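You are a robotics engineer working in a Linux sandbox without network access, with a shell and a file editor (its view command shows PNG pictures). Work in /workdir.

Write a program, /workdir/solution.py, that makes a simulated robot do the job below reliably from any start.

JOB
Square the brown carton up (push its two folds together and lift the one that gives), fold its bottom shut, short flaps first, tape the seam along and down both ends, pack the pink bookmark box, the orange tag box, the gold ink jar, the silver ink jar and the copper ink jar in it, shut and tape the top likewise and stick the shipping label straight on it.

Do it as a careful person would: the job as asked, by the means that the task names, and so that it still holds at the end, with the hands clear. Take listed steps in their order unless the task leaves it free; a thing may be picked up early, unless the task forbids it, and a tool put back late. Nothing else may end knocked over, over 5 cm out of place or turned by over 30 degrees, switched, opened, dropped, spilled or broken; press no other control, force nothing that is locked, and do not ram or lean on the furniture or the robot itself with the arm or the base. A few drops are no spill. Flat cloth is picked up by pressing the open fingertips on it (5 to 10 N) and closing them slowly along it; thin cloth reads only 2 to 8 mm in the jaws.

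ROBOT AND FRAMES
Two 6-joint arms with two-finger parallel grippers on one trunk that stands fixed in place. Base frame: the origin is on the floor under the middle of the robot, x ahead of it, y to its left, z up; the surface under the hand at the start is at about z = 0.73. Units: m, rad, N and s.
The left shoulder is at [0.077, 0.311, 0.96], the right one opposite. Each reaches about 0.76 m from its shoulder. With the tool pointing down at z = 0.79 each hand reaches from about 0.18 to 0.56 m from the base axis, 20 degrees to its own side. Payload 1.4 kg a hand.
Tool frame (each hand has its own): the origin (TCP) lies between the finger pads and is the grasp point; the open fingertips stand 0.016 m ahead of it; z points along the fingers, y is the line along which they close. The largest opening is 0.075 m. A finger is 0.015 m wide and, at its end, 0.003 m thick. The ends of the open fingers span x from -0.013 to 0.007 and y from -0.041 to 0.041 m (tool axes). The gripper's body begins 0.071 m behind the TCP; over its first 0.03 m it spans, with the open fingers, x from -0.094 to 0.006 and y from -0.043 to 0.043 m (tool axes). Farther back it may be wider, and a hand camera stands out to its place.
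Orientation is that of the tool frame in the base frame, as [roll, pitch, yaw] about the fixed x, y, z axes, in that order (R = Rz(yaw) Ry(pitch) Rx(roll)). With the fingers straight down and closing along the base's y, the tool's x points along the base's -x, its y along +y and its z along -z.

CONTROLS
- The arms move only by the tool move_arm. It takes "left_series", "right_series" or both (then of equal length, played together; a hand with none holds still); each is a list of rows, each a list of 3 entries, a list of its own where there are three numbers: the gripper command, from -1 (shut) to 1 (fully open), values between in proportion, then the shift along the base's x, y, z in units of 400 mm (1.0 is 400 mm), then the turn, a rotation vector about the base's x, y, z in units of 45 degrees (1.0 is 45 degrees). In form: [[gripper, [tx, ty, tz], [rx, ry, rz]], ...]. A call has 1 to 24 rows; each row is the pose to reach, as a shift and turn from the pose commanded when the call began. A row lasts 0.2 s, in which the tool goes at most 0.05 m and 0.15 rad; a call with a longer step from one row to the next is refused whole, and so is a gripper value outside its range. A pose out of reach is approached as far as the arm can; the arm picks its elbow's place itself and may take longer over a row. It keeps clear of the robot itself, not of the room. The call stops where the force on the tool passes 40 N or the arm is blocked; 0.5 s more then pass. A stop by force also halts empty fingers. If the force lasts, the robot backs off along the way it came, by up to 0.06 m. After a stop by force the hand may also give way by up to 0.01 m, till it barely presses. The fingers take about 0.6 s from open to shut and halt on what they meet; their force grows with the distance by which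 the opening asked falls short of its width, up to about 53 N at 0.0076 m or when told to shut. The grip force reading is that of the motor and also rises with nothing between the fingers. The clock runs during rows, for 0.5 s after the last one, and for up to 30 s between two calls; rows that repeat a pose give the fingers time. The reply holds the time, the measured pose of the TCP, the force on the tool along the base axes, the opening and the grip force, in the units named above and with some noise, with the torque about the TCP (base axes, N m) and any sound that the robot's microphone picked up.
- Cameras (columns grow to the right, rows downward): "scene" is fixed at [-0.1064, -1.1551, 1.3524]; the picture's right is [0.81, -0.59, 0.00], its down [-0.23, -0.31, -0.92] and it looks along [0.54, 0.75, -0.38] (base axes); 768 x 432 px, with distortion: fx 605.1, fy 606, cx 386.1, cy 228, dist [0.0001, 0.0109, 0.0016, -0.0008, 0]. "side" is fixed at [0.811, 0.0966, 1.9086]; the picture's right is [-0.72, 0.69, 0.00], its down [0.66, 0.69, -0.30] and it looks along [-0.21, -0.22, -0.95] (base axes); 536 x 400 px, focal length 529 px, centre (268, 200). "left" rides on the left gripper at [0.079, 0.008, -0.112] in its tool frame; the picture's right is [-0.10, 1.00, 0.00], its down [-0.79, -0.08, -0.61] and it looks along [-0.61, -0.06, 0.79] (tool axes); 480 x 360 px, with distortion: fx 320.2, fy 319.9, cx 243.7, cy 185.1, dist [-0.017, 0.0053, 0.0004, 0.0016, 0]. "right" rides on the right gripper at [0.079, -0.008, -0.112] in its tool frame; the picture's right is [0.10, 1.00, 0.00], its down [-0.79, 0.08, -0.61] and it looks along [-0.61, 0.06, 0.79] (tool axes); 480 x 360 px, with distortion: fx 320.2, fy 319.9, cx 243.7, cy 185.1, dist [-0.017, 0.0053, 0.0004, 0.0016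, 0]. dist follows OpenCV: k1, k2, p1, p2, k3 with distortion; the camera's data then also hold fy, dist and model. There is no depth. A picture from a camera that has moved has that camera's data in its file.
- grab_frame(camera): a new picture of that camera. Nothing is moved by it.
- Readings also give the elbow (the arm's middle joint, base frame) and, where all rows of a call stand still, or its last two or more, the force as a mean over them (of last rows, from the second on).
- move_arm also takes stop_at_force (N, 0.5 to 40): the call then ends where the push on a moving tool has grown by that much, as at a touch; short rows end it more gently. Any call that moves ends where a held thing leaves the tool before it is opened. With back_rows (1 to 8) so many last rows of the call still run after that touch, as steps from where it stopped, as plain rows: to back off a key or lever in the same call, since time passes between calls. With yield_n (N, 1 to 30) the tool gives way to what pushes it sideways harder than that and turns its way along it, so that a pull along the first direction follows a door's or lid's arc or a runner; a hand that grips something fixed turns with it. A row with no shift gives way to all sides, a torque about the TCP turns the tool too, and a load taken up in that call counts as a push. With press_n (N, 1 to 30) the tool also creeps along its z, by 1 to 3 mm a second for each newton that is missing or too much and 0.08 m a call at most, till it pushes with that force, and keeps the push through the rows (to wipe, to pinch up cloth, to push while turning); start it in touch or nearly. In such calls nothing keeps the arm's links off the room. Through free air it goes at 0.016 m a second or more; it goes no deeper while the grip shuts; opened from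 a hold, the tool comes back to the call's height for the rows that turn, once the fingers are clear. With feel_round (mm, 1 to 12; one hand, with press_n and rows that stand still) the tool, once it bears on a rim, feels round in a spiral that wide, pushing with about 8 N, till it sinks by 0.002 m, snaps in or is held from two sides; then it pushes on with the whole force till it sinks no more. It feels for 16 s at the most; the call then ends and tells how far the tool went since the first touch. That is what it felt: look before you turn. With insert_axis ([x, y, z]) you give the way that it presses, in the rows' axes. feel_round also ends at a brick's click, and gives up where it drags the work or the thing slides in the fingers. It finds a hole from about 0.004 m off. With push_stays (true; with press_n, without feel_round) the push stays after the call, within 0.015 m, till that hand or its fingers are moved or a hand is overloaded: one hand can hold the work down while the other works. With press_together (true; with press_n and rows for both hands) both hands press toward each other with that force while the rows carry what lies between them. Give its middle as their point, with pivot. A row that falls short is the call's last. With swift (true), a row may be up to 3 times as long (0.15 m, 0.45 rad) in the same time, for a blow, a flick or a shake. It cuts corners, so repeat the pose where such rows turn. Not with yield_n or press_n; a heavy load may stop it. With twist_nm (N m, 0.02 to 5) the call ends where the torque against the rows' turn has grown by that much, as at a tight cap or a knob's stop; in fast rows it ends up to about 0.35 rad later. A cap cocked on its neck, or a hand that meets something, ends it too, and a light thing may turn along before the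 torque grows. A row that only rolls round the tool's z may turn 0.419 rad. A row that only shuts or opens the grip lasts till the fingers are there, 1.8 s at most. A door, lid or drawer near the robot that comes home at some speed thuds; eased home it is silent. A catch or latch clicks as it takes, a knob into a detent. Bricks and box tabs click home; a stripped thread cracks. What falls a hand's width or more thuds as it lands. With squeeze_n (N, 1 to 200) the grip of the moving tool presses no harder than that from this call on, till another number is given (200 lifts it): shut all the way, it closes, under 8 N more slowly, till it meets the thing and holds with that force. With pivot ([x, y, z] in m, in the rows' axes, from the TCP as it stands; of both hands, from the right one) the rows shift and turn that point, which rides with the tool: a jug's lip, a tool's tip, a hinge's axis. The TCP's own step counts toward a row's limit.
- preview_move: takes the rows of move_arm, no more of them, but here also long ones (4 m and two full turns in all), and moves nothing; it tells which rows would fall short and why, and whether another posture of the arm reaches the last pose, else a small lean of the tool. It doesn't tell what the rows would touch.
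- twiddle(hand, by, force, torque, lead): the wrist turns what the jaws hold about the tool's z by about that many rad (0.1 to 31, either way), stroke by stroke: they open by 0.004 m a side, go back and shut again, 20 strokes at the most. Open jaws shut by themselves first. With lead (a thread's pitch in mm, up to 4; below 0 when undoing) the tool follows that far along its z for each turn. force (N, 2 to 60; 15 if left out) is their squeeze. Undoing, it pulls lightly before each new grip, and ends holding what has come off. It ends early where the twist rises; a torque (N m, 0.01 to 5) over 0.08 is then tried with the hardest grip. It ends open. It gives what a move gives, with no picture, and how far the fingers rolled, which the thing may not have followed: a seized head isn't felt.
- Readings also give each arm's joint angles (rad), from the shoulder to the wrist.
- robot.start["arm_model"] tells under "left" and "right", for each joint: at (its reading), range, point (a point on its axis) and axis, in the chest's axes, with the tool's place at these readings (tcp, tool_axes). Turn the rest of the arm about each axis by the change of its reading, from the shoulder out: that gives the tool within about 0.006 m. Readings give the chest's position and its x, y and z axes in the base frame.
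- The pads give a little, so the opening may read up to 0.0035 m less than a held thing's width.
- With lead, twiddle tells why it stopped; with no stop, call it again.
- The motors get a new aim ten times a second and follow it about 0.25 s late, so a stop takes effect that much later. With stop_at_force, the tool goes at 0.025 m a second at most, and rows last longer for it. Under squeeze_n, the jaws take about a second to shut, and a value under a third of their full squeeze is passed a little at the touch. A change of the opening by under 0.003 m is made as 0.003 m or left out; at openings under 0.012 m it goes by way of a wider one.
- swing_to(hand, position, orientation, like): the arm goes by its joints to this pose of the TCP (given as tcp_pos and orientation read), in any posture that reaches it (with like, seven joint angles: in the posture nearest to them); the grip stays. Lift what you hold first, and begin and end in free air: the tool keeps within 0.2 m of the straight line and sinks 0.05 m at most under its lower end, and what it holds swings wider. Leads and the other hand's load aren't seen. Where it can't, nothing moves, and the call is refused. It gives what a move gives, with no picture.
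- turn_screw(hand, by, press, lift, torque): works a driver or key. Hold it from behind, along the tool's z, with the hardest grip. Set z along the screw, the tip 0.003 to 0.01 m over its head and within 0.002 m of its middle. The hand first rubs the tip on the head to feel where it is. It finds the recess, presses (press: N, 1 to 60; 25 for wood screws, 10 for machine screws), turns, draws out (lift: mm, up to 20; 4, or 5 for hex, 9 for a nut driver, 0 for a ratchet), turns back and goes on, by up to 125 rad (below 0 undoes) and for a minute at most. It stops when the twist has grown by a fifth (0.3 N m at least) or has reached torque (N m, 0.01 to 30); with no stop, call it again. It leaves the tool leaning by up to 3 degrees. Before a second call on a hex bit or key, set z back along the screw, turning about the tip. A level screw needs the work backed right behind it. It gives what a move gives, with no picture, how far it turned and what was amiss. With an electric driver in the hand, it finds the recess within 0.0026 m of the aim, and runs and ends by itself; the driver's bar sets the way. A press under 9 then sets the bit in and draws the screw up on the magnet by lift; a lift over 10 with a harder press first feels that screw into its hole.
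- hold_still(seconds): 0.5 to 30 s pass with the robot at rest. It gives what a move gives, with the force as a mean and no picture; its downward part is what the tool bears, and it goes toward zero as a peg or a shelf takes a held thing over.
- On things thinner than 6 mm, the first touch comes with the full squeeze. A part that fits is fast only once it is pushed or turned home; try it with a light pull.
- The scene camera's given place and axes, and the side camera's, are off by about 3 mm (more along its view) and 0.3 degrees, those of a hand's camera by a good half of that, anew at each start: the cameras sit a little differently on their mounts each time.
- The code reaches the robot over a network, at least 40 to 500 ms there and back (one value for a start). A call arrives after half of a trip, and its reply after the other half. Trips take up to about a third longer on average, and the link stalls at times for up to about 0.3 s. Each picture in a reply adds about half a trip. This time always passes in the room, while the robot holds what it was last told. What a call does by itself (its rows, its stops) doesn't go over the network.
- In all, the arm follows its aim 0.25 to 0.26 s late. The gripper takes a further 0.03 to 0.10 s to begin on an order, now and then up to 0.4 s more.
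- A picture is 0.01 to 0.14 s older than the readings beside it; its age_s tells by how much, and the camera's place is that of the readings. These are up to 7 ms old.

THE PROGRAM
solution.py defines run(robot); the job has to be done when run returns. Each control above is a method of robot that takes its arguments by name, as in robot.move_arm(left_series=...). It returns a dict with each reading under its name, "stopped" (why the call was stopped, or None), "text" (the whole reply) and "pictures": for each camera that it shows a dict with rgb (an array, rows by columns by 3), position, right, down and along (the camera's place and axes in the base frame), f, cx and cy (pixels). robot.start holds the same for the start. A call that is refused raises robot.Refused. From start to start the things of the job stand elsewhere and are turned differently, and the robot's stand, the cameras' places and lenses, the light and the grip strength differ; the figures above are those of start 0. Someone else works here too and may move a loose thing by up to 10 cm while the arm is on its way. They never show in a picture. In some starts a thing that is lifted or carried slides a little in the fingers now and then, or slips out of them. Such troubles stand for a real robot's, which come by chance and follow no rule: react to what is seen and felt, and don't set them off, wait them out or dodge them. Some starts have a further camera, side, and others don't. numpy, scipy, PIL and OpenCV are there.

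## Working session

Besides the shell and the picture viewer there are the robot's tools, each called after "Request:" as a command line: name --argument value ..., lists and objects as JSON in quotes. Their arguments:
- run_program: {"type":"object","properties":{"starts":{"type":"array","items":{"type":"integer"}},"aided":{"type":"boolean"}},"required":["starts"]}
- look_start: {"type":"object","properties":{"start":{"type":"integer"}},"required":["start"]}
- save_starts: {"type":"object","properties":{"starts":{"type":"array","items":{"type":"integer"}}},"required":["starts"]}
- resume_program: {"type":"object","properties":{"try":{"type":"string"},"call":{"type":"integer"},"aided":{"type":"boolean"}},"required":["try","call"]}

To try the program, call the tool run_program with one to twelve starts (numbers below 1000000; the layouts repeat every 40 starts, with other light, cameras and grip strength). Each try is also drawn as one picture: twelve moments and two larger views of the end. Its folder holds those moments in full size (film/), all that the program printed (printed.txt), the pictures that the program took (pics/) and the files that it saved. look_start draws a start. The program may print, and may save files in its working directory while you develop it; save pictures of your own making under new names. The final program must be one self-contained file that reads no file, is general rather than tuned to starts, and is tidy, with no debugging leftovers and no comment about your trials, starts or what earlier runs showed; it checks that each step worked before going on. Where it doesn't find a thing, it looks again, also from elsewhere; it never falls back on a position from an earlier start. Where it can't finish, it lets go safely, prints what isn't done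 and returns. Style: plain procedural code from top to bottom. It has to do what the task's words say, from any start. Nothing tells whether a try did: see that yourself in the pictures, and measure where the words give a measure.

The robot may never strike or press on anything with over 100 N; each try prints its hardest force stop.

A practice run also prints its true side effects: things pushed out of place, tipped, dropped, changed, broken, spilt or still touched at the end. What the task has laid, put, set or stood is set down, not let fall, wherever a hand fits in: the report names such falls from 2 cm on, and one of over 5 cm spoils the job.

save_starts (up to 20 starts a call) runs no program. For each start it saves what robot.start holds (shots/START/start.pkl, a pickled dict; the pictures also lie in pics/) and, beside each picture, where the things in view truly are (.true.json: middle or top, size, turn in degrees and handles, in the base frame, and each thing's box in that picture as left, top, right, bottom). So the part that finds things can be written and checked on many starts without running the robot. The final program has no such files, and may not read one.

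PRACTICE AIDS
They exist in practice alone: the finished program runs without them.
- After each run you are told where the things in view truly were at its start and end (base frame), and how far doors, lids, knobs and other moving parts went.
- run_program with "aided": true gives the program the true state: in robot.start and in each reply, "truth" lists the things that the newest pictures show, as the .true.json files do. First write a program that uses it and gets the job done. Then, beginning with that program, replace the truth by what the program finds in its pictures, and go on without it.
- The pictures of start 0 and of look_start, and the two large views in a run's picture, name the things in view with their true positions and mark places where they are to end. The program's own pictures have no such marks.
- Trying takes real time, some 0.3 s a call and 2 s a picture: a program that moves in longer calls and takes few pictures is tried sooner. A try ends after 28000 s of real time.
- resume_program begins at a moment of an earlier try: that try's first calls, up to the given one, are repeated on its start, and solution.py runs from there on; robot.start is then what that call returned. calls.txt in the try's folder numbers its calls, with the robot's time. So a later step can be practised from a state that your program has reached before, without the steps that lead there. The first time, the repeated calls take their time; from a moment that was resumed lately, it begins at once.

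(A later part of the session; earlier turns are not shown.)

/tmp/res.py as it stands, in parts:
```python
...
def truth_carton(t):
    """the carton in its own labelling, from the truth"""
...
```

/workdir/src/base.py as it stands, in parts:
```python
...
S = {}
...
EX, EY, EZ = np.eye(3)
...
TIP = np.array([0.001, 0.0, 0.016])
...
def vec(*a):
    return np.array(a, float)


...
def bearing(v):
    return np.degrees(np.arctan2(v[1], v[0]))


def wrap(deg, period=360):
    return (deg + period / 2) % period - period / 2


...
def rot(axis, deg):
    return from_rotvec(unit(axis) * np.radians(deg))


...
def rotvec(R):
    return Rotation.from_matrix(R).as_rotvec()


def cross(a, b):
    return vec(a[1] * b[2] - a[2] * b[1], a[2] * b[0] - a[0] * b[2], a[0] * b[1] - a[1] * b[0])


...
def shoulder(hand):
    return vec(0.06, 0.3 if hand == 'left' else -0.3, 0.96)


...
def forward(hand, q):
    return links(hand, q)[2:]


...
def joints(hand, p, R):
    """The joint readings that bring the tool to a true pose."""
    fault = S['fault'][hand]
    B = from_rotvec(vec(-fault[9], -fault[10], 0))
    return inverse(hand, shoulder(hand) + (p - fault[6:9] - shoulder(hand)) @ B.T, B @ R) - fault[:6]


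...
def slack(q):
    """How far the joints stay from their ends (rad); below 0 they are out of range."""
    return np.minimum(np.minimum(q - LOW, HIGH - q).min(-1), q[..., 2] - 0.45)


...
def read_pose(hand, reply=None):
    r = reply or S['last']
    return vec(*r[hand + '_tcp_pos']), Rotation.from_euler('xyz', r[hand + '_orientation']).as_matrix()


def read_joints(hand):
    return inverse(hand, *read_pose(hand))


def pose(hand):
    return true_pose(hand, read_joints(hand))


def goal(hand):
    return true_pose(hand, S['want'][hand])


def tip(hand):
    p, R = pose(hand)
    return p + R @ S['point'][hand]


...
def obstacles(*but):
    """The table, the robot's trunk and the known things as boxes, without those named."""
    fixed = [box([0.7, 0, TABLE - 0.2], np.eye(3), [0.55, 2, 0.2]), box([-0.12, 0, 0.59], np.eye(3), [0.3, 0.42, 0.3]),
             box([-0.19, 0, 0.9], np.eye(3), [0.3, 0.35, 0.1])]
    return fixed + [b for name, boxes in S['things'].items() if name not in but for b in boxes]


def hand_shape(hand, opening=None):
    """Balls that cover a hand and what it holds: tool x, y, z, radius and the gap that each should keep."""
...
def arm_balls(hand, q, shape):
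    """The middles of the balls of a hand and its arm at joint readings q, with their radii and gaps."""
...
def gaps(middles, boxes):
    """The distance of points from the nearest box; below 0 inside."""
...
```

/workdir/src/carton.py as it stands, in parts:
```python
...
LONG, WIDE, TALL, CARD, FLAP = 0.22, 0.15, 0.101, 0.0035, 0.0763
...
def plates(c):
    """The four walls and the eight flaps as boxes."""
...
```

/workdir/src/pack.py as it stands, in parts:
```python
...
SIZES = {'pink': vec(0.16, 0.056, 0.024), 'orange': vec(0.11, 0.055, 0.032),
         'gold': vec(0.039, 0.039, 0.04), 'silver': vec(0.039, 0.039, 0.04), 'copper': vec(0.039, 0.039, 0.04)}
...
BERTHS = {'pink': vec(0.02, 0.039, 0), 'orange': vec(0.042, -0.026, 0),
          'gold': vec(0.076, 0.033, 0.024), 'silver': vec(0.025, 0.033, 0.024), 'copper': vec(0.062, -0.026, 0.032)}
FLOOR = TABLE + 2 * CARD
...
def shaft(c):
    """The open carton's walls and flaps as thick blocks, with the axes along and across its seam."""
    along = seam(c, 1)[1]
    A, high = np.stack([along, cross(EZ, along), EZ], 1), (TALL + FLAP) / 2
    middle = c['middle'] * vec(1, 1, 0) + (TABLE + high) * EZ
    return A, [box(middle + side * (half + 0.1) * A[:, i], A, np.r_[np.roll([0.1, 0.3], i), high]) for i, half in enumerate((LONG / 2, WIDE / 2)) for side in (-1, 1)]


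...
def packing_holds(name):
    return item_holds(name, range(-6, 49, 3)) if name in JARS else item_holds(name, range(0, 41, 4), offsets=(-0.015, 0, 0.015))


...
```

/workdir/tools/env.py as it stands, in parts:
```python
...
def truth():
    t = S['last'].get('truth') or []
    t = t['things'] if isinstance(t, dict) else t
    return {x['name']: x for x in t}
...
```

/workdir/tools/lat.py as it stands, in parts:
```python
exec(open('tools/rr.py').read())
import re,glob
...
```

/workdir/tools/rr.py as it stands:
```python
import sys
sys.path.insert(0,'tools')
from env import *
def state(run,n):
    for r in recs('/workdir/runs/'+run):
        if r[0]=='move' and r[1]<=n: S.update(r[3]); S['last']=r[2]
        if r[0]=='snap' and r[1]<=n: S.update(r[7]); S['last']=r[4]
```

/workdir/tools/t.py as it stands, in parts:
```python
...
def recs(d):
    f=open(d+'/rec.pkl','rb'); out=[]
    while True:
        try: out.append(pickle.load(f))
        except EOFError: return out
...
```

```bash
cd /workdir && cat > /tmp/a.py <<'E'
exec(open('tools/rr.py').read())
import glob
for n in (362,920,1015):
    state('124_start393',n)
    print(S['last']['text'][:420].replace('\n',' | '))
    a=forward('right',S['aim']['right']); r=read_pose('right')
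    print((1000*(a[0]-r[0])).round(), np.degrees(rotvec(a[1]@r[1].T)).round(1), np.degrees(S['aim']['right']-read_joints('right')).round(1), np.degrees(read_joints('right')).round())
# largest leads that were not stopped, gun in hand
out=[]
for d in sorted(glob.glob('runs/124_start*')):
    for r in recs(d):
        if r[0]=='move' and 'right' in r[4] and r[3]['taken'].get('right',('',))[0]=='gun' and not r[3]['push']['right'].any():
            S.update(r[3]); S['last']=r[2]
            a=forward('right',S['aim']['right']); m=read_pose('right')
            out.append((round(1000*np.linalg.norm(a[0]-m[0])),round(np.degrees(np.linalg.norm(rotvec(a[1]@m[1].T))),1),d[-3:],r[1],(r[2]['stopped'] or '')[:50],m[0].round(2)))
for o in sorted(out,key=lambda o:-o[0])[:25]: print(o)
E
python3 /tmp/a.py; grep -h "blocked" runs/1{19,23,24}_start*/log.txt | grep "^  #" | cut -c1-140
```

```text
t: 662.4 | left_tcp_pos: [0.3831, 0.3586, 1.0046] | left_orientation: [3.119, 0.445, -3.016] | left_wrist_force: [0.6, 0.4, 0.6] | left_torque: [-0.01, 0.01, 0.01] | left_gripper_width: 0.0 | left_finger_force: 32.2 | left_joint angles: [-0.173, -0.028, 0.0, 1.772, 0.951, 1.574, -0.042] | left_elbow: [0.073, 0.3021, 1.2239] | right_tcp_pos: [0.6121, -0.1857, 1.1486] | right_orientation: [2.133, 1.023, 2.143] | right_wrist_force: [-1.9, 0.
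[-9.  9. 90.] [  5.4 -13.1   1.6] [ 0.5 -4.1 -2.8 -6.8  1.5  2.4] [12. 16. 79. 11. -7. 29.]
t: 1691.2 | left_tcp_pos: [0.3797, 0.3559, 1.0044] | left_orientation: [3.121, 0.443, -3.017] | left_wrist_force: [-1.1, 0.3, -0.1] | left_torque: [-0.02, -0.02, -0.05] | left_gripper_width: 0.0 | left_finger_force: 5.7 | left_joint angles: [-0.168, -0.04, 0.0, 1.785, 0.953, 1.573, -0.038] | left_elbow: [0.0689, 0.302, 1.224] | right_tcp_pos: [0.5959, -0.1423, 1.1529] | right_orientation: [2.119, 1.229, 2.176] | right_wrist_force: [-1.0, 
[-7.  7. 77.] [  5.7 -10.9   1.4] [ 0.5 -3.1 -2.7 -5.8  1.   1.7] [ 19.  13.  86.   1. -14.  19.]
t: 1860.4 | left_tcp_pos: [0.379, 0.3562, 1.0036] | left_orientation: [3.116, 0.44, -3.021] | left_wrist_force: [-0.1, -0.5, 1.3] | left_torque: [0.01, -0.01, 0.02] | left_gripper_width: 0.0 | left_finger_force: 38.1 | left_joint angles: [-0.166, -0.04, 0.0, 1.789, 0.953, 1.576, -0.042] | left_elbow: [0.069, 0.3018, 1.2241] | right_tcp_pos: [0.5969, -0.4191, 1.058] | right_orientation: [2.316, 0.578, 1.705] | right_wrist_force: [0.1, 0.6,
[12. 13. 72.] [  2.2 -11.5   1.4] [ 0.5 -3.2 -3.2 -4.1  3.3  4. ] [-15.  21.  80.  24.  -3.  51.]
(91, np.float64(14.2), '393', 362, 'stopped in row 24 (right hand): the arm was blocke', array([ 0.61, -0.19,  1.15]))
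(78, np.float64(12.3), '393', 920, 'stopped in row 24 (right hand): the arm was blocke', array([ 0.6 , -0.14,  1.15]))
(74, np.float64(11.8), '393', 1015, 'stopped in row 24 (right hand): the arm was blocke', array([ 0.6 , -0.42,  1.06]))
(73, np.float64(49.6), '400', 843, 'stopped in row 15 (right hand): the held thing lef', array([ 0.46, -0.6 ,  0.89]))
(69, np.float64(9.4), '404', 813, '', array([ 0.62, -0.36,  1.02]))
(68, np.float64(9.8), '406', 912, '', array([ 0.63, -0.36,  0.98]))
(56, np.float64(8.8), '393', 1148, '', array([ 0.61, -0.27,  1.16]))
(56, np.float64(8.9), '404', 299, '', array([ 0.6 , -0.33,  1.04]))
(56, np.float64(8.9), '407', 289, '', array([ 0.61, -0.31,  1.04]))
(55, np.float64(20.3), '411', 1109, 'stopped in row 6 (right hand): the held thing left', array([ 0.44, -0.67,  0.84]))
(54, np.float64(8.4), '411', 398, '', array([ 0.56, -0.38,  1.12]))
(53, np.float64(8.6), '409', 291, '', array([ 0.6 , -0.33,  1.05]))
(53, np.float64(8.6), '412', 297, '', array([ 0.61, -0.34,  1.05]))
(52, np.float64(8.1), '393', 431, '', array([ 0.59, -0.37,  1.05]))
(51, np.float64(8.7), '408', 301, '', array([ 0.59, -0.35,  1.06]))
(51, np.float64(8.7), '410', 337, '', array([ 0.58, -0.35,  1.04]))
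(50, np.float64(8.6), '393', 318, '', array([ 0.58, -0.33,  1.06]))
(50, np.float64(8.2), '407', 395, '', array([ 0.6 , -0.35,  1.04]))
(49, np.float64(8.9), '405', 931, '', array([ 0.67, -0.36,  0.96]))
(49, np.float64(6.9), '412', 161, '', array([ 0.52, -0.44,  0.8 ]))
(47, np.float64(6.2), '400', 203, '', array([ 0.46, -0.62,  0.79]))
(47, np.float64(6.6), '405', 165, '', array([ 0.48, -0.54,  0.79]))
(47, np.float64(7.7), '405', 428, '', array([ 0.6 , -0.34,  1.04]))
(47, np.float64(7.8), '412', 341, '', array([ 0.67, -0.32,  1.03]))
(46, np.float64(4.5), '393', 428, '', array([ 0.4 , -0.68,  0.78]))
  #304 l [393. -95. 943.] e [11.  9. 20.] F [-0.  2.  2.] w35.4/2 stopped in row 2 (left hand): the arm was blocked (hand on something o
  #308 l [400. -94. 938.] e [19. 12. 24.] F [1. 1. 2.] w35.4/1 stopped in row 2 (left hand): the arm was blocked (hand on something o
  #249 l [ 400. -166.  920.] e [ 1.  6. -7.] F [-2.  3.  3.] w19.0/1 stopped in row 2 (left hand): the arm was blocked (hand on something o
  #225 l [ 421. -123.  957.] e [ 4. -5. 29.] F [1. 0. 2.] w11.7/1 stopped in row 2 (left hand): the arm was blocked (hand on something o
  #242 l [ 412. -110.  956.] e [ 4. -5. 28.] F [1. 1. 2.] w12.3/1 stopped in row 2 (left hand): the arm was blocked (hand on something o
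  #740 l [ 420. -124.  870.] e [11.  8. 18.] F [1. 1. 2.] w26.7/2 stopped in row 2 (left hand): the arm was blocked (hand on something o
  #743 l [ 425. -122.  868.] e [17. 10. 21.] F [1. 2. 2.] w35.0/1 stopped in row 2 (left hand): the arm was blocked (hand on something o
  #745 l [ 434. -120.  865.] e [27. 14. 26.] F [0. 1. 2.] w35.0/1 stopped in row 4 (left hand): the arm was blocked (hand on something o
  #824 l [ 359. -183.  863.] e [-2.  0.  3.] F [-1.  0.  2.] w12.0/2 stopped in row 1 (left hand): the arm was blocked (hand on something o
  #270 l [ 404. -115.  948.] e [ 9.  8. 22.] F [-0.  0.  1.] w18.9/2 stopped in row 2 (left hand): the arm was blocked (hand on something o
  #274 l [ 407. -114.  948.] e [13. 10. 24.] F [1. 1. 2.] w27.2/2 stopped in row 2 (left hand): the arm was blocked (hand on something o
  #276 l [ 413. -111.  946.] e [20. 13. 24.] F [0. 1. 2.] w35.3/1 stopped in row 4 (left hand): the arm was blocked (hand on something o
  #278 l [ 419. -109.  943.] e [26. 16. 29.] F [-0.  2.  2.] w35.3/1 stopped in row 4 (left hand): the arm was blocked (hand on something o
  #629 l [ 407. -120.  865.] e [16. 13. 17.] F [1. 3. 3.] w35.3/2 stopped in row 2 (left hand): the arm was blocked (hand on something o
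  #632 l [ 417. -116.  858.] e [28. 18. 18.] F [1. 2. 2.] w35.0/1 stopped in row 2 (left hand): the arm was blocked (hand on something o
  #362 r [ 635. -188. 1119.] e [224. 446. 336.] F [-2.  0. -4.] w21.8/50 stopped in row 24 (right hand): the arm was blocked; the commanded 
  #920 r [ 621. -146. 1124.] e [209. 488. 341.] F [-1. -0. -3.] w21.8/50 stopped in row 24 (right hand): the arm was blocked; the commanded 
  #1015 r [ 611. -421. 1030.] e [200. 213. 247.] F [ 0.  1. -3.] w21.8/50 stopped in row 24 (right hand): the arm was blocked; the commanded
  #236 l [ 397. -127.  955.] e [-2. -8. 27.] F [0. 1. 1.] w12.0/2 stopped in row 2 (left hand): the arm was blocked (hand on something o
  #329 l [ 406. -115.  931.] e [-3. -1. -0.] F [1. 0. 0.] w2.7/36 stopped in row 20 (left hand): the arm was blocked; the commanded pose
  #271 l [ 342. -221.  957.] e [ -7. -13.  31.] F [-1.  1.  2.] w18.9/6 stopped in row 3 (left hand): the arm was blocked (hand on something
  #274 l [ 337. -222.  936.] e [-13. -15.  11.] F [-0.  0.  1.] w27.2/1 stopped in row 2 (left hand): the arm was blocked (hand on something
  #369 r [ 506. -237.  981.] e [33.  3. 75.] F [-1. -0.  3.] w0.0/41 stopped in row 3 (right hand): the arm was blocked (hand on something 
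```

```bash
cd /workdir && for n in pink orange gold silver copper; do grep -H "^packed $n" runs/12[34]_start*/log.txt | sed 's/runs\///; s/\/log.txt:packed//; s/array//; s/np.float64//g' | cut -c1-110 | paste - - ; done | cut -c1-200
```

```text
123_start352 pink (([ 20.,  39., -34.]), 0.749, 0, 0.25040645498108915)	123_start354 pink (([ 12.,  37., -34.]), 0.749, 0, 0.44590535530034003)
123_start355 pink (([ 13.,  37., -34.]), 0.749, 0, 1.412893648350689)	123_start356 pink (([ 17.,  38., -34.]), 0.749, 0, -0.14981076429830864)
123_start357 pink (([ 15.,  38., -34.]), 0.749, 0, -0.6096927188300612)	123_start358 pink (([ 18.,  37., -34.]), 0.749, 0, 0.6379151566463293)
123_start359 pink (([ 11.,  40., -34.]), 0.749, 0, -0.958135888620518)	123_start361 pink (([  8.,  34., -34.]), 0.749, 0, -0.34162026357256536)
123_start362 pink (([ 24.,  33., -33.]), 0.75, 1, -1.8891933112715549)	123_start366 pink (([ 18.,  30., -34.]), 0.749, 0, -0.37919196079383255)
123_start373 pink (([  7.,  37., -34.]), 0.749, 0, -1.0285130377328073)	124_start393 pink (([ 16.,  41., -34.]), 0.749, 0, -0.5539312624942454)
124_start394 pink (([ 16.,  40., -34.]), 0.749, 0, -0.00026141398217305323)	124_start400 pink (([ 12.,  36., -34.]), 0.749, 0, -1.911759282672449)
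124_start404 pink (([ 13.,  39., -34.]), 0.749, 0, -0.5776822574063658)	124_start405 pink (([ 20.,  37., -33.]), 0.75, 0, -1.6725016506857173)
124_start406 pink (([ 10.,  34., -34.]), 0.749, 0, 0.7105659983917576)	124_start407 pink (([ 21.,  43., -34.]), 0.749, 0, -0.9998766097641578)
124_start408 pink (([ 23.,  35., -34.]), 0.749, 0, -1.4775458841610885)	124_start409 pink (([ 23.,  36., -34.]), 0.749, 0, -2.9524933052449853)
124_start410 pink (([ 14.,  36., -34.]), 0.749, 0, -0.8760647316274799)	124_start411 pink (([ 11.,  36., -33.]), 0.75, 0, 0.06276234993754315)
124_start412 pink (([ 22.,  36., -34.]), 0.749, 0, -0.8304933980722353)	
123_start352 orange (([ 40., -23., -30.]), 0.753, 0, 0.635705118068131)	123_start354 orange (([ 41., -26., -30.]), 0.753, 3, -0.7339064226079586)
123_start355 orange (([ 34., -23., -30.]), 0.753, 0, -1.6557787207618446)	123_start356 orange (([ 38., -23., -30.]), 0.753, 0, 1.008486781350257)
123_start357 orange (([ 40., -25., -30.]), 0.753, 3, -0.6809915342558952)	123_start358 orange (([ 36., -26., -30.]), 0.753, 0, -0.7439906486857808)
123_start359 orange (([ 29., -23., -30.]), 0.753, 3, -0.6309814854614046)	123_start361 orange (([ 37., -32., -30.]), 0.753, 3, 1.5004134602305612)
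123_start362 orange (([ 38., -31., -28.]), 0.755, 4, 0.8110818693255339)	123_start366 orange (([ 40., -31., -30.]), 0.753, 4, 1.6321016475930605)
123_start373 orange (([ 32., -27., -30.]), 0.753, 0, -0.9251017993049686)	124_start393 orange (([ 39., -20., -30.]), 0.753, 3, -1.190014435832694)
124_start394 orange (([ 37., -25., -31.]), 0.752, 3, 1.4732287296442337)	124_start400 orange (([ 40., -23., -30.]), 0.753, 0, -0.8864565244357436)
124_start404 orange (([ 35., -28., -31.]), 0.752, 3, -0.6917143014316025)	124_start405 orange (([ 41., -25., -29.]), 0.754, 1, -0.7608868686161259)
124_start406 orange (([ 39., -28., -30.]), 0.753, 0, 1.6393585237992596)	124_start407 orange (([ 42., -20., -30.]), 0.753, 0, -0.15559589085808057)
124_start408 orange (([ 43., -30., -30.]), 0.753, 3, -1.6267232628005956)	124_start409 orange (([ 42., -22., -19.]), 0.764, 27, -0.9622323221315696)
124_start410 orange (([ 35., -29., -30.]), 0.753, 0, -0.8694557394254616)	124_start411 orange (([ 34., -26., -29.]), 0.754, 4, 0.09485714541131074)
124_start412 orange (([ 44., -25., -30.]), 0.753, 0, 0.260724106528869)	
123_start352 gold (([75., 34., -2.]), 0.781, 0, 32.11892119166481)	123_start354 gold (([74., 34., -2.]), 0.781, 0, 39.48200843527445)
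123_start355 gold (([65., 33., -2.]), 0.781, 0, -77.4048848682481)	123_start356 gold (([-164.,  373.,  -29.]), 0.754, 0, -43.95262469737244)
123_start357 gold (([76., 32., -2.]), 0.781, 0, -20.49013304914365)	123_start358 gold (([80., 32., -2.]), 0.781, 0, 40.544357754723364)
123_start359 gold (([-196.,  342.,  -29.]), 0.754, 0, -44.578730554801425)	123_start361 gold (([70., 31., -2.]), 0.781, 0, -45.70682857844591)
123_start362 gold (([74., 27., -1.]), 0.782, 1, -35.34413681708958)	123_start366 gold (([85., 25., -2.]), 0.781, 0, 23.26672280328404)
123_start373 gold (([72., 31., -2.]), 0.781, 0, 41.67177129773347)	124_start393 gold (([72., 33., -2.]), 0.781, 0, 23.917143012208612)
124_start394 gold (([77., 34., -2.]), 0.781, 0, 23.429271578768066)	124_start400 gold (([71., 32., -2.]), 0.781, 0, -21.189687626100977)
124_start404 gold (([67., 33., -2.]), 0.781, 0, 52.94921968191014)	124_start405 gold (([82., 32., -1.]), 0.782, 0, -50.932249590312495)
124_start406 gold (([71., 25., -2.]), 0.781, 0, 26.484124178777904)	124_start407 gold (([82., 35., -2.]), 0.781, 0, 84.82299561456617)
124_start408 gold (([75., 30., -2.]), 0.781, 0, -37.64618469188042)	124_start409 gold (([73., 32., -2.]), 0.781, 0, -49.872932051825046)
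124_start410 gold (([76., 31., -2.]), 0.781, 0, -7.377844316394658)	124_start411 gold (([66., 29., -1.]), 0.782, 0, 6.315713571716003)
124_start412 gold (([74., 33., -2.]), 0.781, 0, -0.7156365642727565)	
123_start352 silver (([27., 36., -2.]), 0.781, 0, -81.95763920778009)	123_start354 silver (([20., 34., -2.]), 0.781, 0, 59.413316358759886)
123_start355 silver (([23., 37., -2.]), 0.781, 0, 64.50787208041407)	123_start357 silver (([19., 33., -2.]), 0.781, 0, -15.379291580077705)
123_start358 silver (([26., 32., -2.]), 0.781, 0, -28.483048581614355)	123_start359 silver (([20., 32., -2.]), 0.781, 0, -28.641163605783476)
123_start361 silver (([19., 29., -2.]), 0.781, 0, -69.7221306540198)	123_start362 silver (([23., 26., -1.]), 0.782, 1, -9.703115081466251)
123_start366 silver (([29., 25., -2.]), 0.781, 0, 74.37129555039928)	123_start373 silver (([14., 33., -2.]), 0.781, 0, -75.30202483933064)
124_start393 silver (([24., 32., -2.]), 0.781, 0, -72.89735965485596)	124_start394 silver (([23., 32., -2.]), 0.781, 0, 45.79021781379822)
124_start400 silver (([22., 31., -2.]), 0.781, 0, -20.243291401478018)	124_start404 silver (([20., 35., -2.]), 0.781, 0, -74.10147155298876)
124_start405 silver (([24., 35., -1.]), 0.782, 0, -17.946579513282956)	124_start406 silver (([19., 30., -2.]), 0.781, 0, -73.50328334134666)
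124_start407 silver (([29., 35., -2.]), 0.781, 0, -78.00367805527)	124_start408 silver (([22., 31., -2.]), 0.781, 0, -0.64501765312923)
124_start409 silver (([22., 33., -2.]), 0.781, 0, -28.99244944944715)	124_start410 silver (([25., 31., -2.]), 0.781, 0, -15.404314552081843)
124_start411 silver (([19., 30., -1.]), 0.782, 0, 87.31277329540512)	124_start412 silver (([25., 32., -2.]), 0.781, 0, -10.746889531796342)
123_start352 copper (([ 55., -23.,   6.]), 0.789, 0, 89.94985006753836)	123_start354 copper (([ 51., -21.,   6.]), 0.789, 0, 81.46037964922584)
123_start355 copper (([ 56., -22.,   6.]), 0.789, 0, 57.38170669927649)	123_start357 copper (([ 59., -23.,   6.]), 0.789, 0, 54.452164946668574)
123_start358 copper (([ 56., -23.,   6.]), 0.789, 0, 81.80684547557655)	123_start359 copper (([69., 30., -2.]), 0.781, 0, 83.32752831124571)
123_start361 copper (([ 54., -25.,   6.]), 0.789, 0, 54.26521011241897)	123_start362 copper (([ 66., -31.,   8.]), 0.791, 1, -68.1743155271443)
123_start366 copper (([ 63., -31.,   6.]), 0.789, 0, 81.34468606944219)	123_start373 copper (([ 56., -25.,   6.]), 0.789, 0, -89.3423717800665)
124_start393 copper (([ 62., -19.,   6.]), 0.789, 0, 5.928827346123342)	124_start394 copper (([ 59., -23.,   6.]), 0.789, 0, 81.92427828758747)
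124_start400 copper (([ 60., -25.,   6.]), 0.789, 0, 47.728686955858535)	124_start404 copper (([ 56., -22.,   6.]), 0.789, 0, 66.9317250368029)
124_start405 copper (([ 61., -24.,   7.]), 0.79, 1, 49.02462395909893)	124_start406 copper (([ 59., -25.,   6.]), 0.789, 0, 82.48028430174088)
124_start407 copper (([ 66., -22.,   6.]), 0.789, 0, 68.1158778120504)	124_start408 copper (([ 63., -27.,   6.]), 0.789, 0, 36.49160939486251)
124_start409 copper (([ 69., -36.,  10.]), 0.793, 68, 28.022540277367682)	124_start410 copper (([ 58., -26.,   6.]), 0.789, 0, 50.57838275722028)
124_start411 copper (([ 51., -25.,   7.]), 0.79, 1, -71.6896600193808)	124_start412 copper (([ 61., -25.,   6.]), 0.789, 0, -18.748714468792457)
```

```bash
cd /workdir && cat > /tmp/a.py <<'E'
exec(open('tools/rr.py').read())
for run,ns in (('124_start394',range(452,463)),('124_start412',range(499,508)),('124_start409',())):
    print(run)
    for r in recs('runs/'+run):
        if r[0]=='move' and r[1] in ns:
            S.update(r[3]); S['last']=r[2]
            t=truth(); A=shaft(S['carton'])[0]; m=S['carton']['middle']
            p,R=goal('right')
            print(r[1],'tip',(1000*(tip('right')-m)@A).round(),'goal',(1000*(p+R@TIP-m)@A).round(),'z',(R[:,2]@A).round(2),'y',(R[:,1]@A).round(2),'ynow',(pose('right')[1][:,1]@A).round(2),[(k[:6],(1000*(t[k]['centre']-m)@A).round(),t[k].get('tilt'),round(wrap(t[k]['yaw']-bearing(A[:,0]),180))) for k in ('pink bookmark box','orange tag box','brown carton') if k in t])
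E
python3 /tmp/a.py; grep -n "orange" runs/124_start409/log.txt | tail -4; grep -B14 "^packed orange" runs/124_start409/log.txt | cut -c1-150
```

```text
124_start394
452 tip [ 39. -26. 149.] goal [ 42. -25. 155.] z [ 0.28 -0.08 -0.96] y [ 0.    1.   -0.09] ynow [-0.    0.99 -0.1 ] [('pink b', array([ 16.,  40., -34.]), 0, 0), ('orange', array([ 36., -25., 154.]), 6, 0), ('brown ', array([-5., 79., -1.]), 90, -1)]
454 tip [ 41. -26. 154.] goal [ 42. -25. 155.] z [ 0.28 -0.08 -0.96] y [ 0.    1.   -0.09] ynow [ 0.   1.  -0.1] [('pink b', array([ 15.,  40., -34.]), 0, 0), ('orange', array([ 37., -25., 158.]), 5, 0), ('brown ', array([-5., 79., -1.]), 90, -1)]
455 tip [ 43. -24. 155.] goal [ 42. -25. 155.] z [ 0.28 -0.08 -0.96] y [ 0.    1.   -0.09] ynow [-0.    1.   -0.08] [('pink b', array([ 15.,  40., -34.]), 0, 0), ('orange', array([ 39., -22., 159.]), 5, 0), ('brown ', array([-5., 79., -1.]), 90, -1)]
456 tip [ 42. -25. 122.] goal [ 42. -25. 121.] z [ 0.28 -0.08 -0.96] y [ 0.    1.   -0.09] ynow [-0.    1.   -0.08] [('pink b', array([ 15.,  40., -34.]), 0, 0), ('orange', array([ 38., -23., 127.]), 5, 0), ('brown ', array([-5., 79., -1.]), 90, -1)]
457 tip [ 43. -23.  72.] goal [ 42. -25.  71.] z [ 0.28 -0.08 -0.96] y [ 0.    1.   -0.09] ynow [-0.    1.   -0.07] [('pink b', array([ 15.,  40., -34.]), 0, 0), ('orange', array([ 40., -21.,  77.]), 4, 0), ('brown ', array([-5., 79., -1.]), 90, -1)]
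458 tip [ 41. -26.  71.] goal [ 42. -25.  71.] z [ 0.28 -0.08 -0.96] y [ 0.    1.   -0.09] ynow [ 0.    1.   -0.09] [('pink b', array([ 15.,  40., -34.]), 0, 0), ('orange', array([ 37., -24.,  76.]), 5, 0), ('brown ', array([-5., 79., -1.]), 90, -1)]
459 tip [ 48. -18.  32.] goal [ 42. -25.  20.] z [ 0.28 -0.08 -0.96] y [ 0.    1.   -0.09] ynow [ 0.02  1.   -0.06] [('pink b', array([ 19.,  33., -34.]), 0, 5), ('orange', array([ 44., -15.,  37.]), 3, -1), ('brown ', array([-5., 71., -1.]), 90, 4)]
460 tip [ 41. -27.  -8.] goal [ 42. -25. -14.] z [ 0.28 -0.08 -0.96] y [ 0.    1.   -0.09] ynow [ 0.02  1.   -0.09] [('pink b', array([ 25.,  28., -34.]), 0, 9), ('orange', array([ 37., -24.,  -3.]), 5, -1), ('brown ', array([-2., 63., -1.]), 90, 9)]
461 tip [ 41. -26.  -9.] goal [ 42. -25. -32.] z [ 0.28 -0.08 -0.96] y [ 0.    1.   -0.09] ynow [ 0.01  1.   -0.09] [('pink b', array([ 25.,  28., -34.]), 0, 9), ('orange', array([ 38., -23.,  -4.]), 5, -1), ('brown ', array([-2., 63., -1.]), 90, 9)]
462 tip [ 43. -24. 134.] goal [ 42. -25. 134.] z [ 0.28 -0.08 -0.96] y [ 0.    1.   -0.09] ynow [ 0.01  1.   -0.09] [('pink b', array([ 25.,  28., -34.]), 0, 9), ('orange', array([ 38., -23., 138.]), 5, -1), ('brown ', array([-2., 63., -1.]), 90, 9)]
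124_start412
499 tip [ 56. -23. 157.] goal [ 57. -24. 157.] z [ 0.41 -0.16 -0.9 ] y [-0.    0.98 -0.17] ynow [ 0.    0.99 -0.17] [('pink b', array([ 21.,  37., -34.]), 0, 0), ('orange', array([ 40., -23., 161.]), 9, 0), ('brown ', array([-3., 80., -1.]), 90, 0)]
501 tip [ 55. -22. 124.] goal [ 56. -23. 123.] z [ 0.4  -0.16 -0.9 ] y [ 0.01  0.98 -0.17] ynow [ 0.02  0.99 -0.17] [('pink b', array([ 20.,  38., -34.]), 0, -1), ('orange', array([ 39., -20., 128.]), 9, -1), ('brown ', array([-3., 81., -1.]), 90, -1)]
502 tip [ 54. -23.  73.] goal [ 56. -23.  73.] z [ 0.4  -0.16 -0.9 ] y [ 0.01  0.98 -0.17] ynow [ 0.02  0.99 -0.17] [('pink b', array([ 20.,  38., -34.]), 0, -1), ('orange', array([ 38., -21.,  77.]), 9, -1), ('brown ', array([-3., 81., -1.]), 90, -1)]
503 tip [ 55. -24.  73.] goal [ 56. -23.  73.] z [ 0.4  -0.16 -0.9 ] y [ 0.01  0.98 -0.17] ynow [ 0.02  0.99 -0.17] [('pink b', array([ 20.,  38., -34.]), 0, -1), ('orange', array([ 40., -22.,  77.]), 9, -1), ('brown ', array([-3., 81., -1.]), 90, -1)]
504 tip [ 57. -21.  29.] goal [ 56. -23.  22.] z [ 0.4  -0.16 -0.9 ] y [ 0.01  0.98 -0.17] ynow [ 0.01  0.99 -0.16] [('pink b', array([ 20.,  38., -34.]), 0, -1), ('orange', array([ 42., -19.,  33.]), 9, -1), ('brown ', array([-3., 83., -1.]), 90, -1)]
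505 tip [ 57. -25.  -6.] goal [ 56. -23. -11.] z [ 0.4  -0.16 -0.9 ] y [ 0.01  0.98 -0.17] ynow [ 0.01  0.98 -0.18] [('pink b', array([ 30.,  28., -34.]), 0, 6), ('orange', array([ 41., -22.,  -2.]), 9, -1), ('brown ', array([ 1., 69., -1.]), 90, 7)]
506 tip [ 58. -24.  -8.] goal [ 56. -23. -30.] z [ 0.4  -0.16 -0.9 ] y [ 0.01  0.98 -0.17] ynow [ 0.01  0.98 -0.18] [('pink b', array([ 30.,  29., -34.]), 0, 6), ('orange', array([ 43., -22.,  -2.]), 9, -1), ('brown ', array([ 1., 69., -1.]), 90, 7)]
507 tip [ 56. -25. 130.] goal [ 56. -23. 135.] z [ 0.4  -0.16 -0.9 ] y [ 0.01  0.98 -0.17] ynow [ 0.01  0.98 -0.19] [('pink b', array([ 30.,  29., -34.]), 0, 6), ('orange', array([ 39., -25., 133.]), 10, -1), ('brown ', array([ 1., 69., -1.]), 90, 7)]
124_start409
817:pack orange cost 0.0 4.2
822:  fit orange [  0.3668   0.0009 -28.9906] found 0.69 doubt 2.9 [('right', 1029)] ERR -4 -0 0
840:packed orange (array([ 42., -22., -19.]), 0.764, 27, -0.9622323221315696)
841:MARK packing the orange tag box 547
  #534 r [366.   1. 798.] e [-1. -0. -5.] F [ 0.  0. -3.] w57.3/21 
travel right 0.006 [0.031 0.038]
  #535 r [ 451. -252.  941.] e [-1. -1.  1.] F [-5. -2. -3.] w57.3/21 
  see #536 0 ['sc'] found 0.62 [ 441. -206.  783.] yaw 133 open 90 [90. 90. 90. 90.  1.  3.  1.  0.] ERR [-3. -5.  1.] rot [ 0. -0.  0.] open 0 flaps 
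  #537 r [ 450. -250.  940.] e [-2.  2.  0.] F [-4. -2. -3.] w57.3/21 
  #538 r [ 453. -253.  941.] e [ 1. -2.  1.] F [-4. -2. -2.] w57.3/21 
  #539 r [ 453. -253.  906.] e [ 1. -2. -0.] F [1. 0. 1.] w57.3/21 
  #540 r [ 452. -254.  856.] e [ 0. -2.  0.] F [ 0.  1. -0.] w57.0/26 
  #541 r [ 452. -252.  855.] e [-0. -0. -0.] F [-3. -1. -1.] w57.0/26 
  #542 r [ 452. -251.  806.] e [-0.  0.  1.] F [ 0. -0.  1.] w57.0/26 
  #543 r [ 452. -251.  772.] e [0. 0. 0.] F [-0.  0.  1.] w57.0/26 
  #544 r [ 452. -251.  767.] e [-0.  1. 14.] F [-1.  0.  9.] w56.5/23 
  #545 r [ 454. -250.  764.] e [ 1.  2. 11.] F [-1. -1.  7.] w63.3/0 
  #546 r [ 451. -252.  935.] e [-1. -0. -5.] F [ 1.  0. -2.] w63.5/0 
packed orange (array([ 42., -22., -19.]), 0.764, 27, -0.9622323221315696)
```

```bash
cd /workdir && cat > /tmp/a.py <<'E'
exec(open('tools/rr.py').read())
for run,ns in (('124_start394',range(458,462)),('124_start412',range(503,507))):
    print(run)
    for r in recs('runs/'+run):
        if r[0]=='move' and r[1] in ns:
            S.update(r[3]); S['last']=r[2]
            t=truth(); A,walls=shaft(S['carton']); m=S['carton']['middle']
            c=truth_carton(t)
            sh=hand_shape('right',0.054)
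            mid,rad,_=arm_balls('right',read_joints('right'),sh)
            res=[]
            for k,b in enumerate(plates(c)):
                d=gaps(mid,[b])-rad; i=d.argmin()
                if d[i]<0.02: res.append((k,int(i),round(1000*float(d[i])),(1000*(mid[i]-m)@A).round()))
            print(r[1],c['flaps'][4:].round(),'open',round(c['opened']),np.degrees(read_joints('right')).round(),res)
    print([(k,(1000*(b[0]-m)@A).round()) for k,b in enumerate(plates(c)) if k>7])
E
python3 /tmp/a.py; grep -h "^pack \(orange\|pink\)" runs/124_start*/log.txt | tr '\n' ';'; echo; for d in runs/12[34]_start*; do grep -B9 "^packed orange" $d/log.txt | grep "^  #" | sed 's/.*e \[\([^]]*\)\].*/\1/' | tr -d . | awk '{printf "[%s %s %s] ", $1,$2,$3}'; echo $d; done
```

```text
124_start394
458 [ 1.  1.  0. -1.] open 87 [  2.  30.  92.  58. -17.  53.] [(10, 36, 6, array([ 20., -66., 128.]))]
459 [ 1.  1.  0. -3.] open 87 [  2.  33.  96.  48. -17.  54.] [(9, 80, 19, array([-66., -10., 133.])), (10, 54, 8, array([ 95., -65., 130.])), (11, 59, 16, array([ 99.,  41., 130.]))]
460 [ 1.  1.  0. -1.] open 87 [  2.  37.  99.  43. -17.  54.] [(2, 30, 15, array([ 73., -63.,  53.])), (9, 80, 7, array([-69., -15.,  96.])), (10, 62, 1, array([ 97., -73., 103.])), (11, 70, 14, array([ 92.,  13., 109.]))]
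461 [ 1.  1.  0. -1.] open 87 [  3.  37. 100.  42. -17.  54.] [(2, 30, 16, array([ 73., -62.,  52.])), (9, 80, 7, array([-70., -15.,  95.])), (10, 62, 2, array([ 97., -73., 102.])), (11, 70, 14, array([ 91.,  14., 108.]))]
[(8, array([-2., 63., 89.])), (9, array([-96., -30.,  85.])), (10, array([ 29., -87.,  89.])), (11, array([125.,   6.,  84.]))]
124_start412
503 [ 1.  1. -1. -1.] open 88 [ 11.  33.  86.  57. -24.  61.] [(10, 36, 12, array([ 26., -59., 130.]))]
504 [ 1.  1. -1. -2.] open 88 [ 11.  36.  91.  48. -24.  61.] [(2, 8, 19, array([ 42., -51.,  52.])), (10, 60, 7, array([ 16., -63., 114.])), (11, 59, 14, array([ 97.,  48., 126.]))]
505 [ 1.  1. -1. -1.] open 88 [ 11.  40.  94.  42. -25.  61.] [(2, 64, 19, array([ 56., -48.,  53.])), (9, 80, 10, array([-67.,  -8.,  81.])), (10, 62, 12, array([ 97., -60., 115.])), (11, 70, 14, array([ 90.,  26., 113.]))]
506 [ 1.  1. -1. -1.] open 88 [ 11.  40.  94.  42. -25.  60.] [(2, 64, 20, array([ 57., -47.,  52.])), (9, 80, 10, array([-67.,  -8.,  79.])), (10, 62, 13, array([ 98., -59., 114.])), (11, 70, 14, array([ 90.,  27., 111.]))]
[(8, array([ 1., 68., 88.])), (9, array([-97., -21.,  84.])), (10, array([ 25., -83.,  89.])), (11, array([125.,   8.,  85.]))]
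pack pink cost 0.0 3.5;pack orange cost 0.0 13.4;pack pink cost 0.0 3.5;pack orange cost 0.0 17.0;pack orange cost 0.0 8.4;pack pink cost 2.8 5.8;pack orange cost 0.1 12.9;pack pink cost 0.4 3.5;pack orange cost 0.2 12.2;pack pink cost 1.8 5.8;pack orange cost 0.5 16.1;pack orange cost 0.7 16.2;pack pink cost 0.6 3.5;pack orange cost 0.0 6.3;pack pink cost 2.0 3.5;pack orange cost 0.1 8.2;pack pink cost 0.4 3.5;pack orange cost 0.0 16.4;pack pink cost 0.3 3.5;pack pink cost 0.2 4.6;pack orange cost 0.0 4.2;pack pink cost 0.4 3.5;pack orange cost 0.0 17.0;pack pink cost 0.0 3.5;pack orange cost 0.0 11.1;pack pink cost 0.0 3.5;pack orange cost 0.0 13.1;pack orange cost 0.0 4.7;
[-0 -1 1] [2 2 1] [2 2 1] [-2 1 -2] [3 0 3] [-2 -0 1] [-5 -2 3] [-4 -2 2] [-2 -1 -6] runs/123_start352
runs/123_start353
[-1 -1 -0] [-0 -1 0] [-0 -1 0] [6 -3 8] [-0 -6 1] [-2 -6 5] [-2 -6 4] [-2 -5 -3] runs/123_start354
[-1 1 -2] [-3 1 -0] [-1 1 0] [-1 -1 -0] [-1 -1 -1] [-0 -1 0] [-1 -1 7] [1 -1 3] [-2 -2 -5] runs/123_start355
[2 -1 2] [2 -2 1] [1 -2 2] [-2 1 -1] [1 2 0] [0 2 1] [-4 2 1] [-2 2 0] [-3 1 -7] runs/123_start356
[-0 1 -0] [0 0 -0] [1 1 1] [5 -2 8] [1 -5 1] [-1 -6 7] [-0 -7 5] [-2 -7 -3] runs/123_start357
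[1 2 -1] [-1 2 -2] [-0 2 -1] [-3 -1 -1] [1 -1 1] [0 -1 0] [-3 -1 -0] [-1 -1 -1] [-2 -2 -4] runs/123_start358
[0 -2 2] [-1 -2 1] [-1 1 -2] [-1 2 -1] [-1 1 0] [-3 2 4] [-2 1 5] [-3 1 -6] runs/123_start359
[-0 0 1] [2 0 0] [3 1 -1] [-1 0 -1] [8 -2 8] [-1 -5 4] [0 -6 15] [-1 -7 7] [-1 -6 -5] runs/123_start361
[-1 1 -1] [-1 -0 1] [-2 -1 1] [-0 -0 -0] [0 0 1] [-0 -0 2] [-4 -1 4] [-3 -2 2] [0 -3 -5] runs/123_start362
[0 1 -1] [-1 0 -0] [-1 0 1] [4 1 7] [-3 -0 -0] [-4 -0 0] [-4 -0 -1] [-1 1 -6] runs/123_start366
[1 1 1] [2 -1 1] [2 -1 1] [0 -1 0] [0 -1 1] [0 -1 -0] [-2 -1 0] [-0 -1 -0] [-2 -3 -5] runs/123_start373
[-0 1 1] [0 -1 -2] [1 -0 -0] [0 -0 0] [3 -2 7] [1 -4 2] [-1 -5 6] [-0 -5 4] [-2 -6 -4] runs/124_start393
[1 0 -1] [-4 1 -2] [-1 1 1] [3 1 8] [-3 1 2] [-4 0 5] [-3 -0 4] [-2 1 -5] runs/124_start394
[1 -1 1] [1 -1 4] [2 -1 5] [1 1 1] [2 1 1] [1 1 1] [-1 -0 3] [-0 -1 3] [-2 -1 -6] runs/124_start400
[1 -1 -0] [-0 0 1] [0 0 4] [-2 -1 -0] [5 -2 8] [-2 -6 5] [-4 -8 4] [-3 -8 3] [-1 -8 -4] runs/124_start404
[-1 1 -1] [1 0 -2] [-2 -1 -3] [0 -0 0] [-1 -0 1] [-1 0 1] [-5 -0 2] [-4 0 1] [-1 0 -4] runs/124_start405
[1 1 -1] [-1 1 -1] [-1 2 -1] [1 -1 0] [1 -1 -1] [1 -2 -0] [-4 -4 4] [-2 -4 3] [-1 -1 -3] runs/124_start406
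[3 2 1] [2 2 4] [1 2 4] [0 2 1] [-0 1 0] [0 1 0] [-2 1 -1] [-1 -0 -1] [-1 -1 -4] runs/124_start407
[1 0 1] [1 1 0] [1 1 1] [-2 -1 -0] [-2 -6 -3] [0 -5 1] [-1 -6 7] [-2 -6 2] [-2 -6 -4] runs/124_start408
[1 -2 1] [1 -2 -0] [0 -2 0] [-0 -0 -0] [-0 0 1] [0 0 0] [-0 1 14] [1 2 11] [-1 -0 -5] runs/124_start409
[-1 -0 -1] [0 0 1] [2 1 3] [0 -0 0] [-0 -1 0] [-1 -1 0] [-2 -1 1] [-1 -1 1] [-1 -2 -4] runs/124_start410
[0 -1 0] [1 -1 1] [1 1 0] [5 2 7] [-2 2 -1] [-4 1 1] [-2 1 0] [-1 2 -5] runs/124_start411
[-0 -1 0] [3 -1 1] [2 -0 1] [2 -1 1] [-0 -2 2] [0 -2 1] [-2 -2 0] [-1 -3 0] [-0 -3 -4] runs/124_start412
```

```bash
cd /workdir && cat > /tmp/a.py <<'E'
exec(open('tools/rr.py').read())
state('124_start394',443)
name='orange'
holds=packing_holds(name)
c = S['carton']
A, walls = shaft(c); m=c['middle']
size=SIZES[name]
for berth in (BERTHS[name],):
  foot = c['middle'] * vec(1, 1, 0) + FLOOR * EZ + A @ berth
  shape, packed = hand_shape('right', size[1] + 0.004)[16:], [S['things'][n][0] for n in SIZES if n != name and n in S['things']]
  rises = np.linspace(0, FLOOR + TALL + FLAP + 0.008 - foot[2], 12)
  for roll in (-5,-10,-15,-20,-25):
    B = A @ rot(EX, roll)
    middle = foot + (np.abs(B[2]) @ size / 2) * EZ - np.sin(np.radians(roll)) * size[2] / 2 * A[:, 1]
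    for slant, lean in ((0, 0), (0.3, 0), (0, 12)):
        turn = np.array([rot(cross(foot - shoulder('right'), EZ), np.interp(rise, [0.075, 0.18], [0, lean])) @ B for rise in rises])
        R = turn[:, None] @ holds[1]
        p = middle + holds[0] @ turn.swapaxes(1, 2) + rises[:, None, None] * (EZ * (1 - slant) + slant * R[0, :, :, 2] / R[0, :, 2:, 2])
        q = joints('right', p, R)
        middles, radii, _ = arm_balls('right', q, shape)
        d1=gaps(middles, walls + obstacles('carton', *SIZES))-radii; d2=gaps(middles, packed + walls[:1]) + 0.012-radii
        clear=np.minimum(d1,d2).min((0,2))
        cost = (np.maximum(0.016 - clear, 0) / 0.004) ** 2 + (np.maximum(0.2 - slack(q).min(0), 0) / 0.1) ** 2 + (roll / 25) ** 2 + lean / 50
        cost[slack(q).min(0) < 0.04] = np.inf
        i=cost.argmin(); d=np.minimum(d1,d2)[:,i]; a,b=np.unravel_index(d.argmin(),d.shape)
        print(roll,slant,lean,'hold',i//3*4,i%3,'cost %.1f clear %.0f'%(cost[i],1000*clear[i]),'slack %.2f'%slack(q[:,i]).min(),'step',a,'ball',b+16,(1000*(middles[a,i,b]-m)@A).round(),np.degrees(q[[0,-1],i]).round().tolist())
E
python3 /tmp/a.py
```

```text
-5 0 0 hold 16 1 cost 17.0 clear -0 slack 0.22 step 0 ball 60 [ 12. -75.  56.] [[3.0, 40.0, 101.0, 38.0, -17.0, 53.0], [2.0, 27.0, 77.0, 76.0, -17.0, 53.0]]
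-5 0.3 0 hold 16 1 cost 17.0 clear -0 slack 0.21 step 0 ball 60 [ 12. -75.  56.] [[3.0, 40.0, 101.0, 38.0, -17.0, 53.0], [5.0, 26.0, 78.0, 76.0, -17.0, 55.0]]
-5 0 12 hold 16 1 cost 17.2 clear -0 slack 0.52 step 0 ball 60 [ 12. -75.  56.] [[3.0, 40.0, 101.0, 38.0, -17.0, 53.0], [3.0, 15.0, 94.0, 58.0, -17.0, 53.0]]
-10 0 0 hold 24 2 cost 21.9 clear -3 slack 0.20 step 0 ball 86 [ 53.  66. 154.] [[5.0, 42.0, 98.0, 40.0, -26.0, 54.0], [5.0, 29.0, 74.0, 76.0, -26.0, 54.0]]
-10 0.3 0 hold 24 2 cost 22.0 clear -3 slack 0.17 step 0 ball 86 [ 53.  66. 154.] [[5.0, 42.0, 98.0, 40.0, -26.0, 54.0], [9.0, 29.0, 74.0, 78.0, -26.0, 58.0]]
-10 0 12 hold 24 2 cost 22.1 clear -3 slack 0.50 step 0 ball 86 [ 53.  66. 154.] [[5.0, 42.0, 98.0, 40.0, -26.0, 54.0], [6.0, 17.0, 92.0, 59.0, -27.0, 54.0]]
-15 0 0 hold 24 2 cost 45.1 clear -10 slack 0.07 step 0 ball 87 [ 68. 112. 147.] [[6.0, 46.0, 91.0, 48.0, -29.0, 55.0], [6.0, 34.0, 66.0, 84.0, -29.0, 55.0]]
-15 0.3 0 hold 28 2 cost 47.1 clear -11 slack 0.07 step 0 ball 86 [ 38.  84. 147.] [[8.0, 44.0, 94.0, 44.0, -32.0, 56.0], [12.0, 33.0, 69.0, 84.0, -32.0, 61.0]]
-15 0 12 hold 24 2 cost 43.7 clear -10 slack 0.38 step 0 ball 87 [ 68. 112. 147.] [[6.0, 46.0, 91.0, 48.0, -29.0, 55.0], [7.0, 22.0, 85.0, 66.0, -30.0, 56.0]]
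-20 0 0 hold 32 2 cost 92.6 clear -22 slack 0.06 step 0 ball 87 [ 37. 129. 136.] [[10.0, 47.0, 90.0, 49.0, -38.0, 57.0], [10.0, 35.0, 67.0, 84.0, -38.0, 57.0]]
-20 0.3 0 hold 0 0 cost inf clear -40 slack -0.64 step 0 ball 87 [119. 121. 118.] [[2.0, 59.0, 67.0, 74.0, -11.0, 56.0], [3.0, 67.0, 9.0, 125.0, -11.0, 57.0]]
-20 0 12 hold 24 2 cost 84.4 clear -21 slack 0.25 step 0 ball 87 [ 66. 128. 137.] [[8.0, 50.0, 83.0, 56.0, -31.0, 57.0], [8.0, 27.0, 77.0, 74.0, -33.0, 57.0]]
-25 0 0 hold 40 2 cost 190.2 clear -39 slack 0.06 step 0 ball 87 [  8. 142. 119.] [[14.0, 50.0, 89.0, 50.0, -46.0, 59.0], [14.0, 36.0, 68.0, 85.0, -46.0, 59.0]]
-25 0.3 0 hold 0 0 cost inf clear -50 slack -0.78 step 0 ball 87 [117. 135. 107.] [[3.0, 65.0, 58.0, 83.0, -14.0, 58.0], [5.0, 73.0, -0.0, 132.0, -13.0, 59.0]]
-25 0 12 hold 24 2 cost 149.1 clear -33 slack 0.11 step 0 ball 87 [ 65. 144. 125.] [[8.0, 55.0, 75.0, 64.0, -33.0, 58.0], [9.0, 32.0, 69.0, 82.0, -35.0, 59.0]]
```

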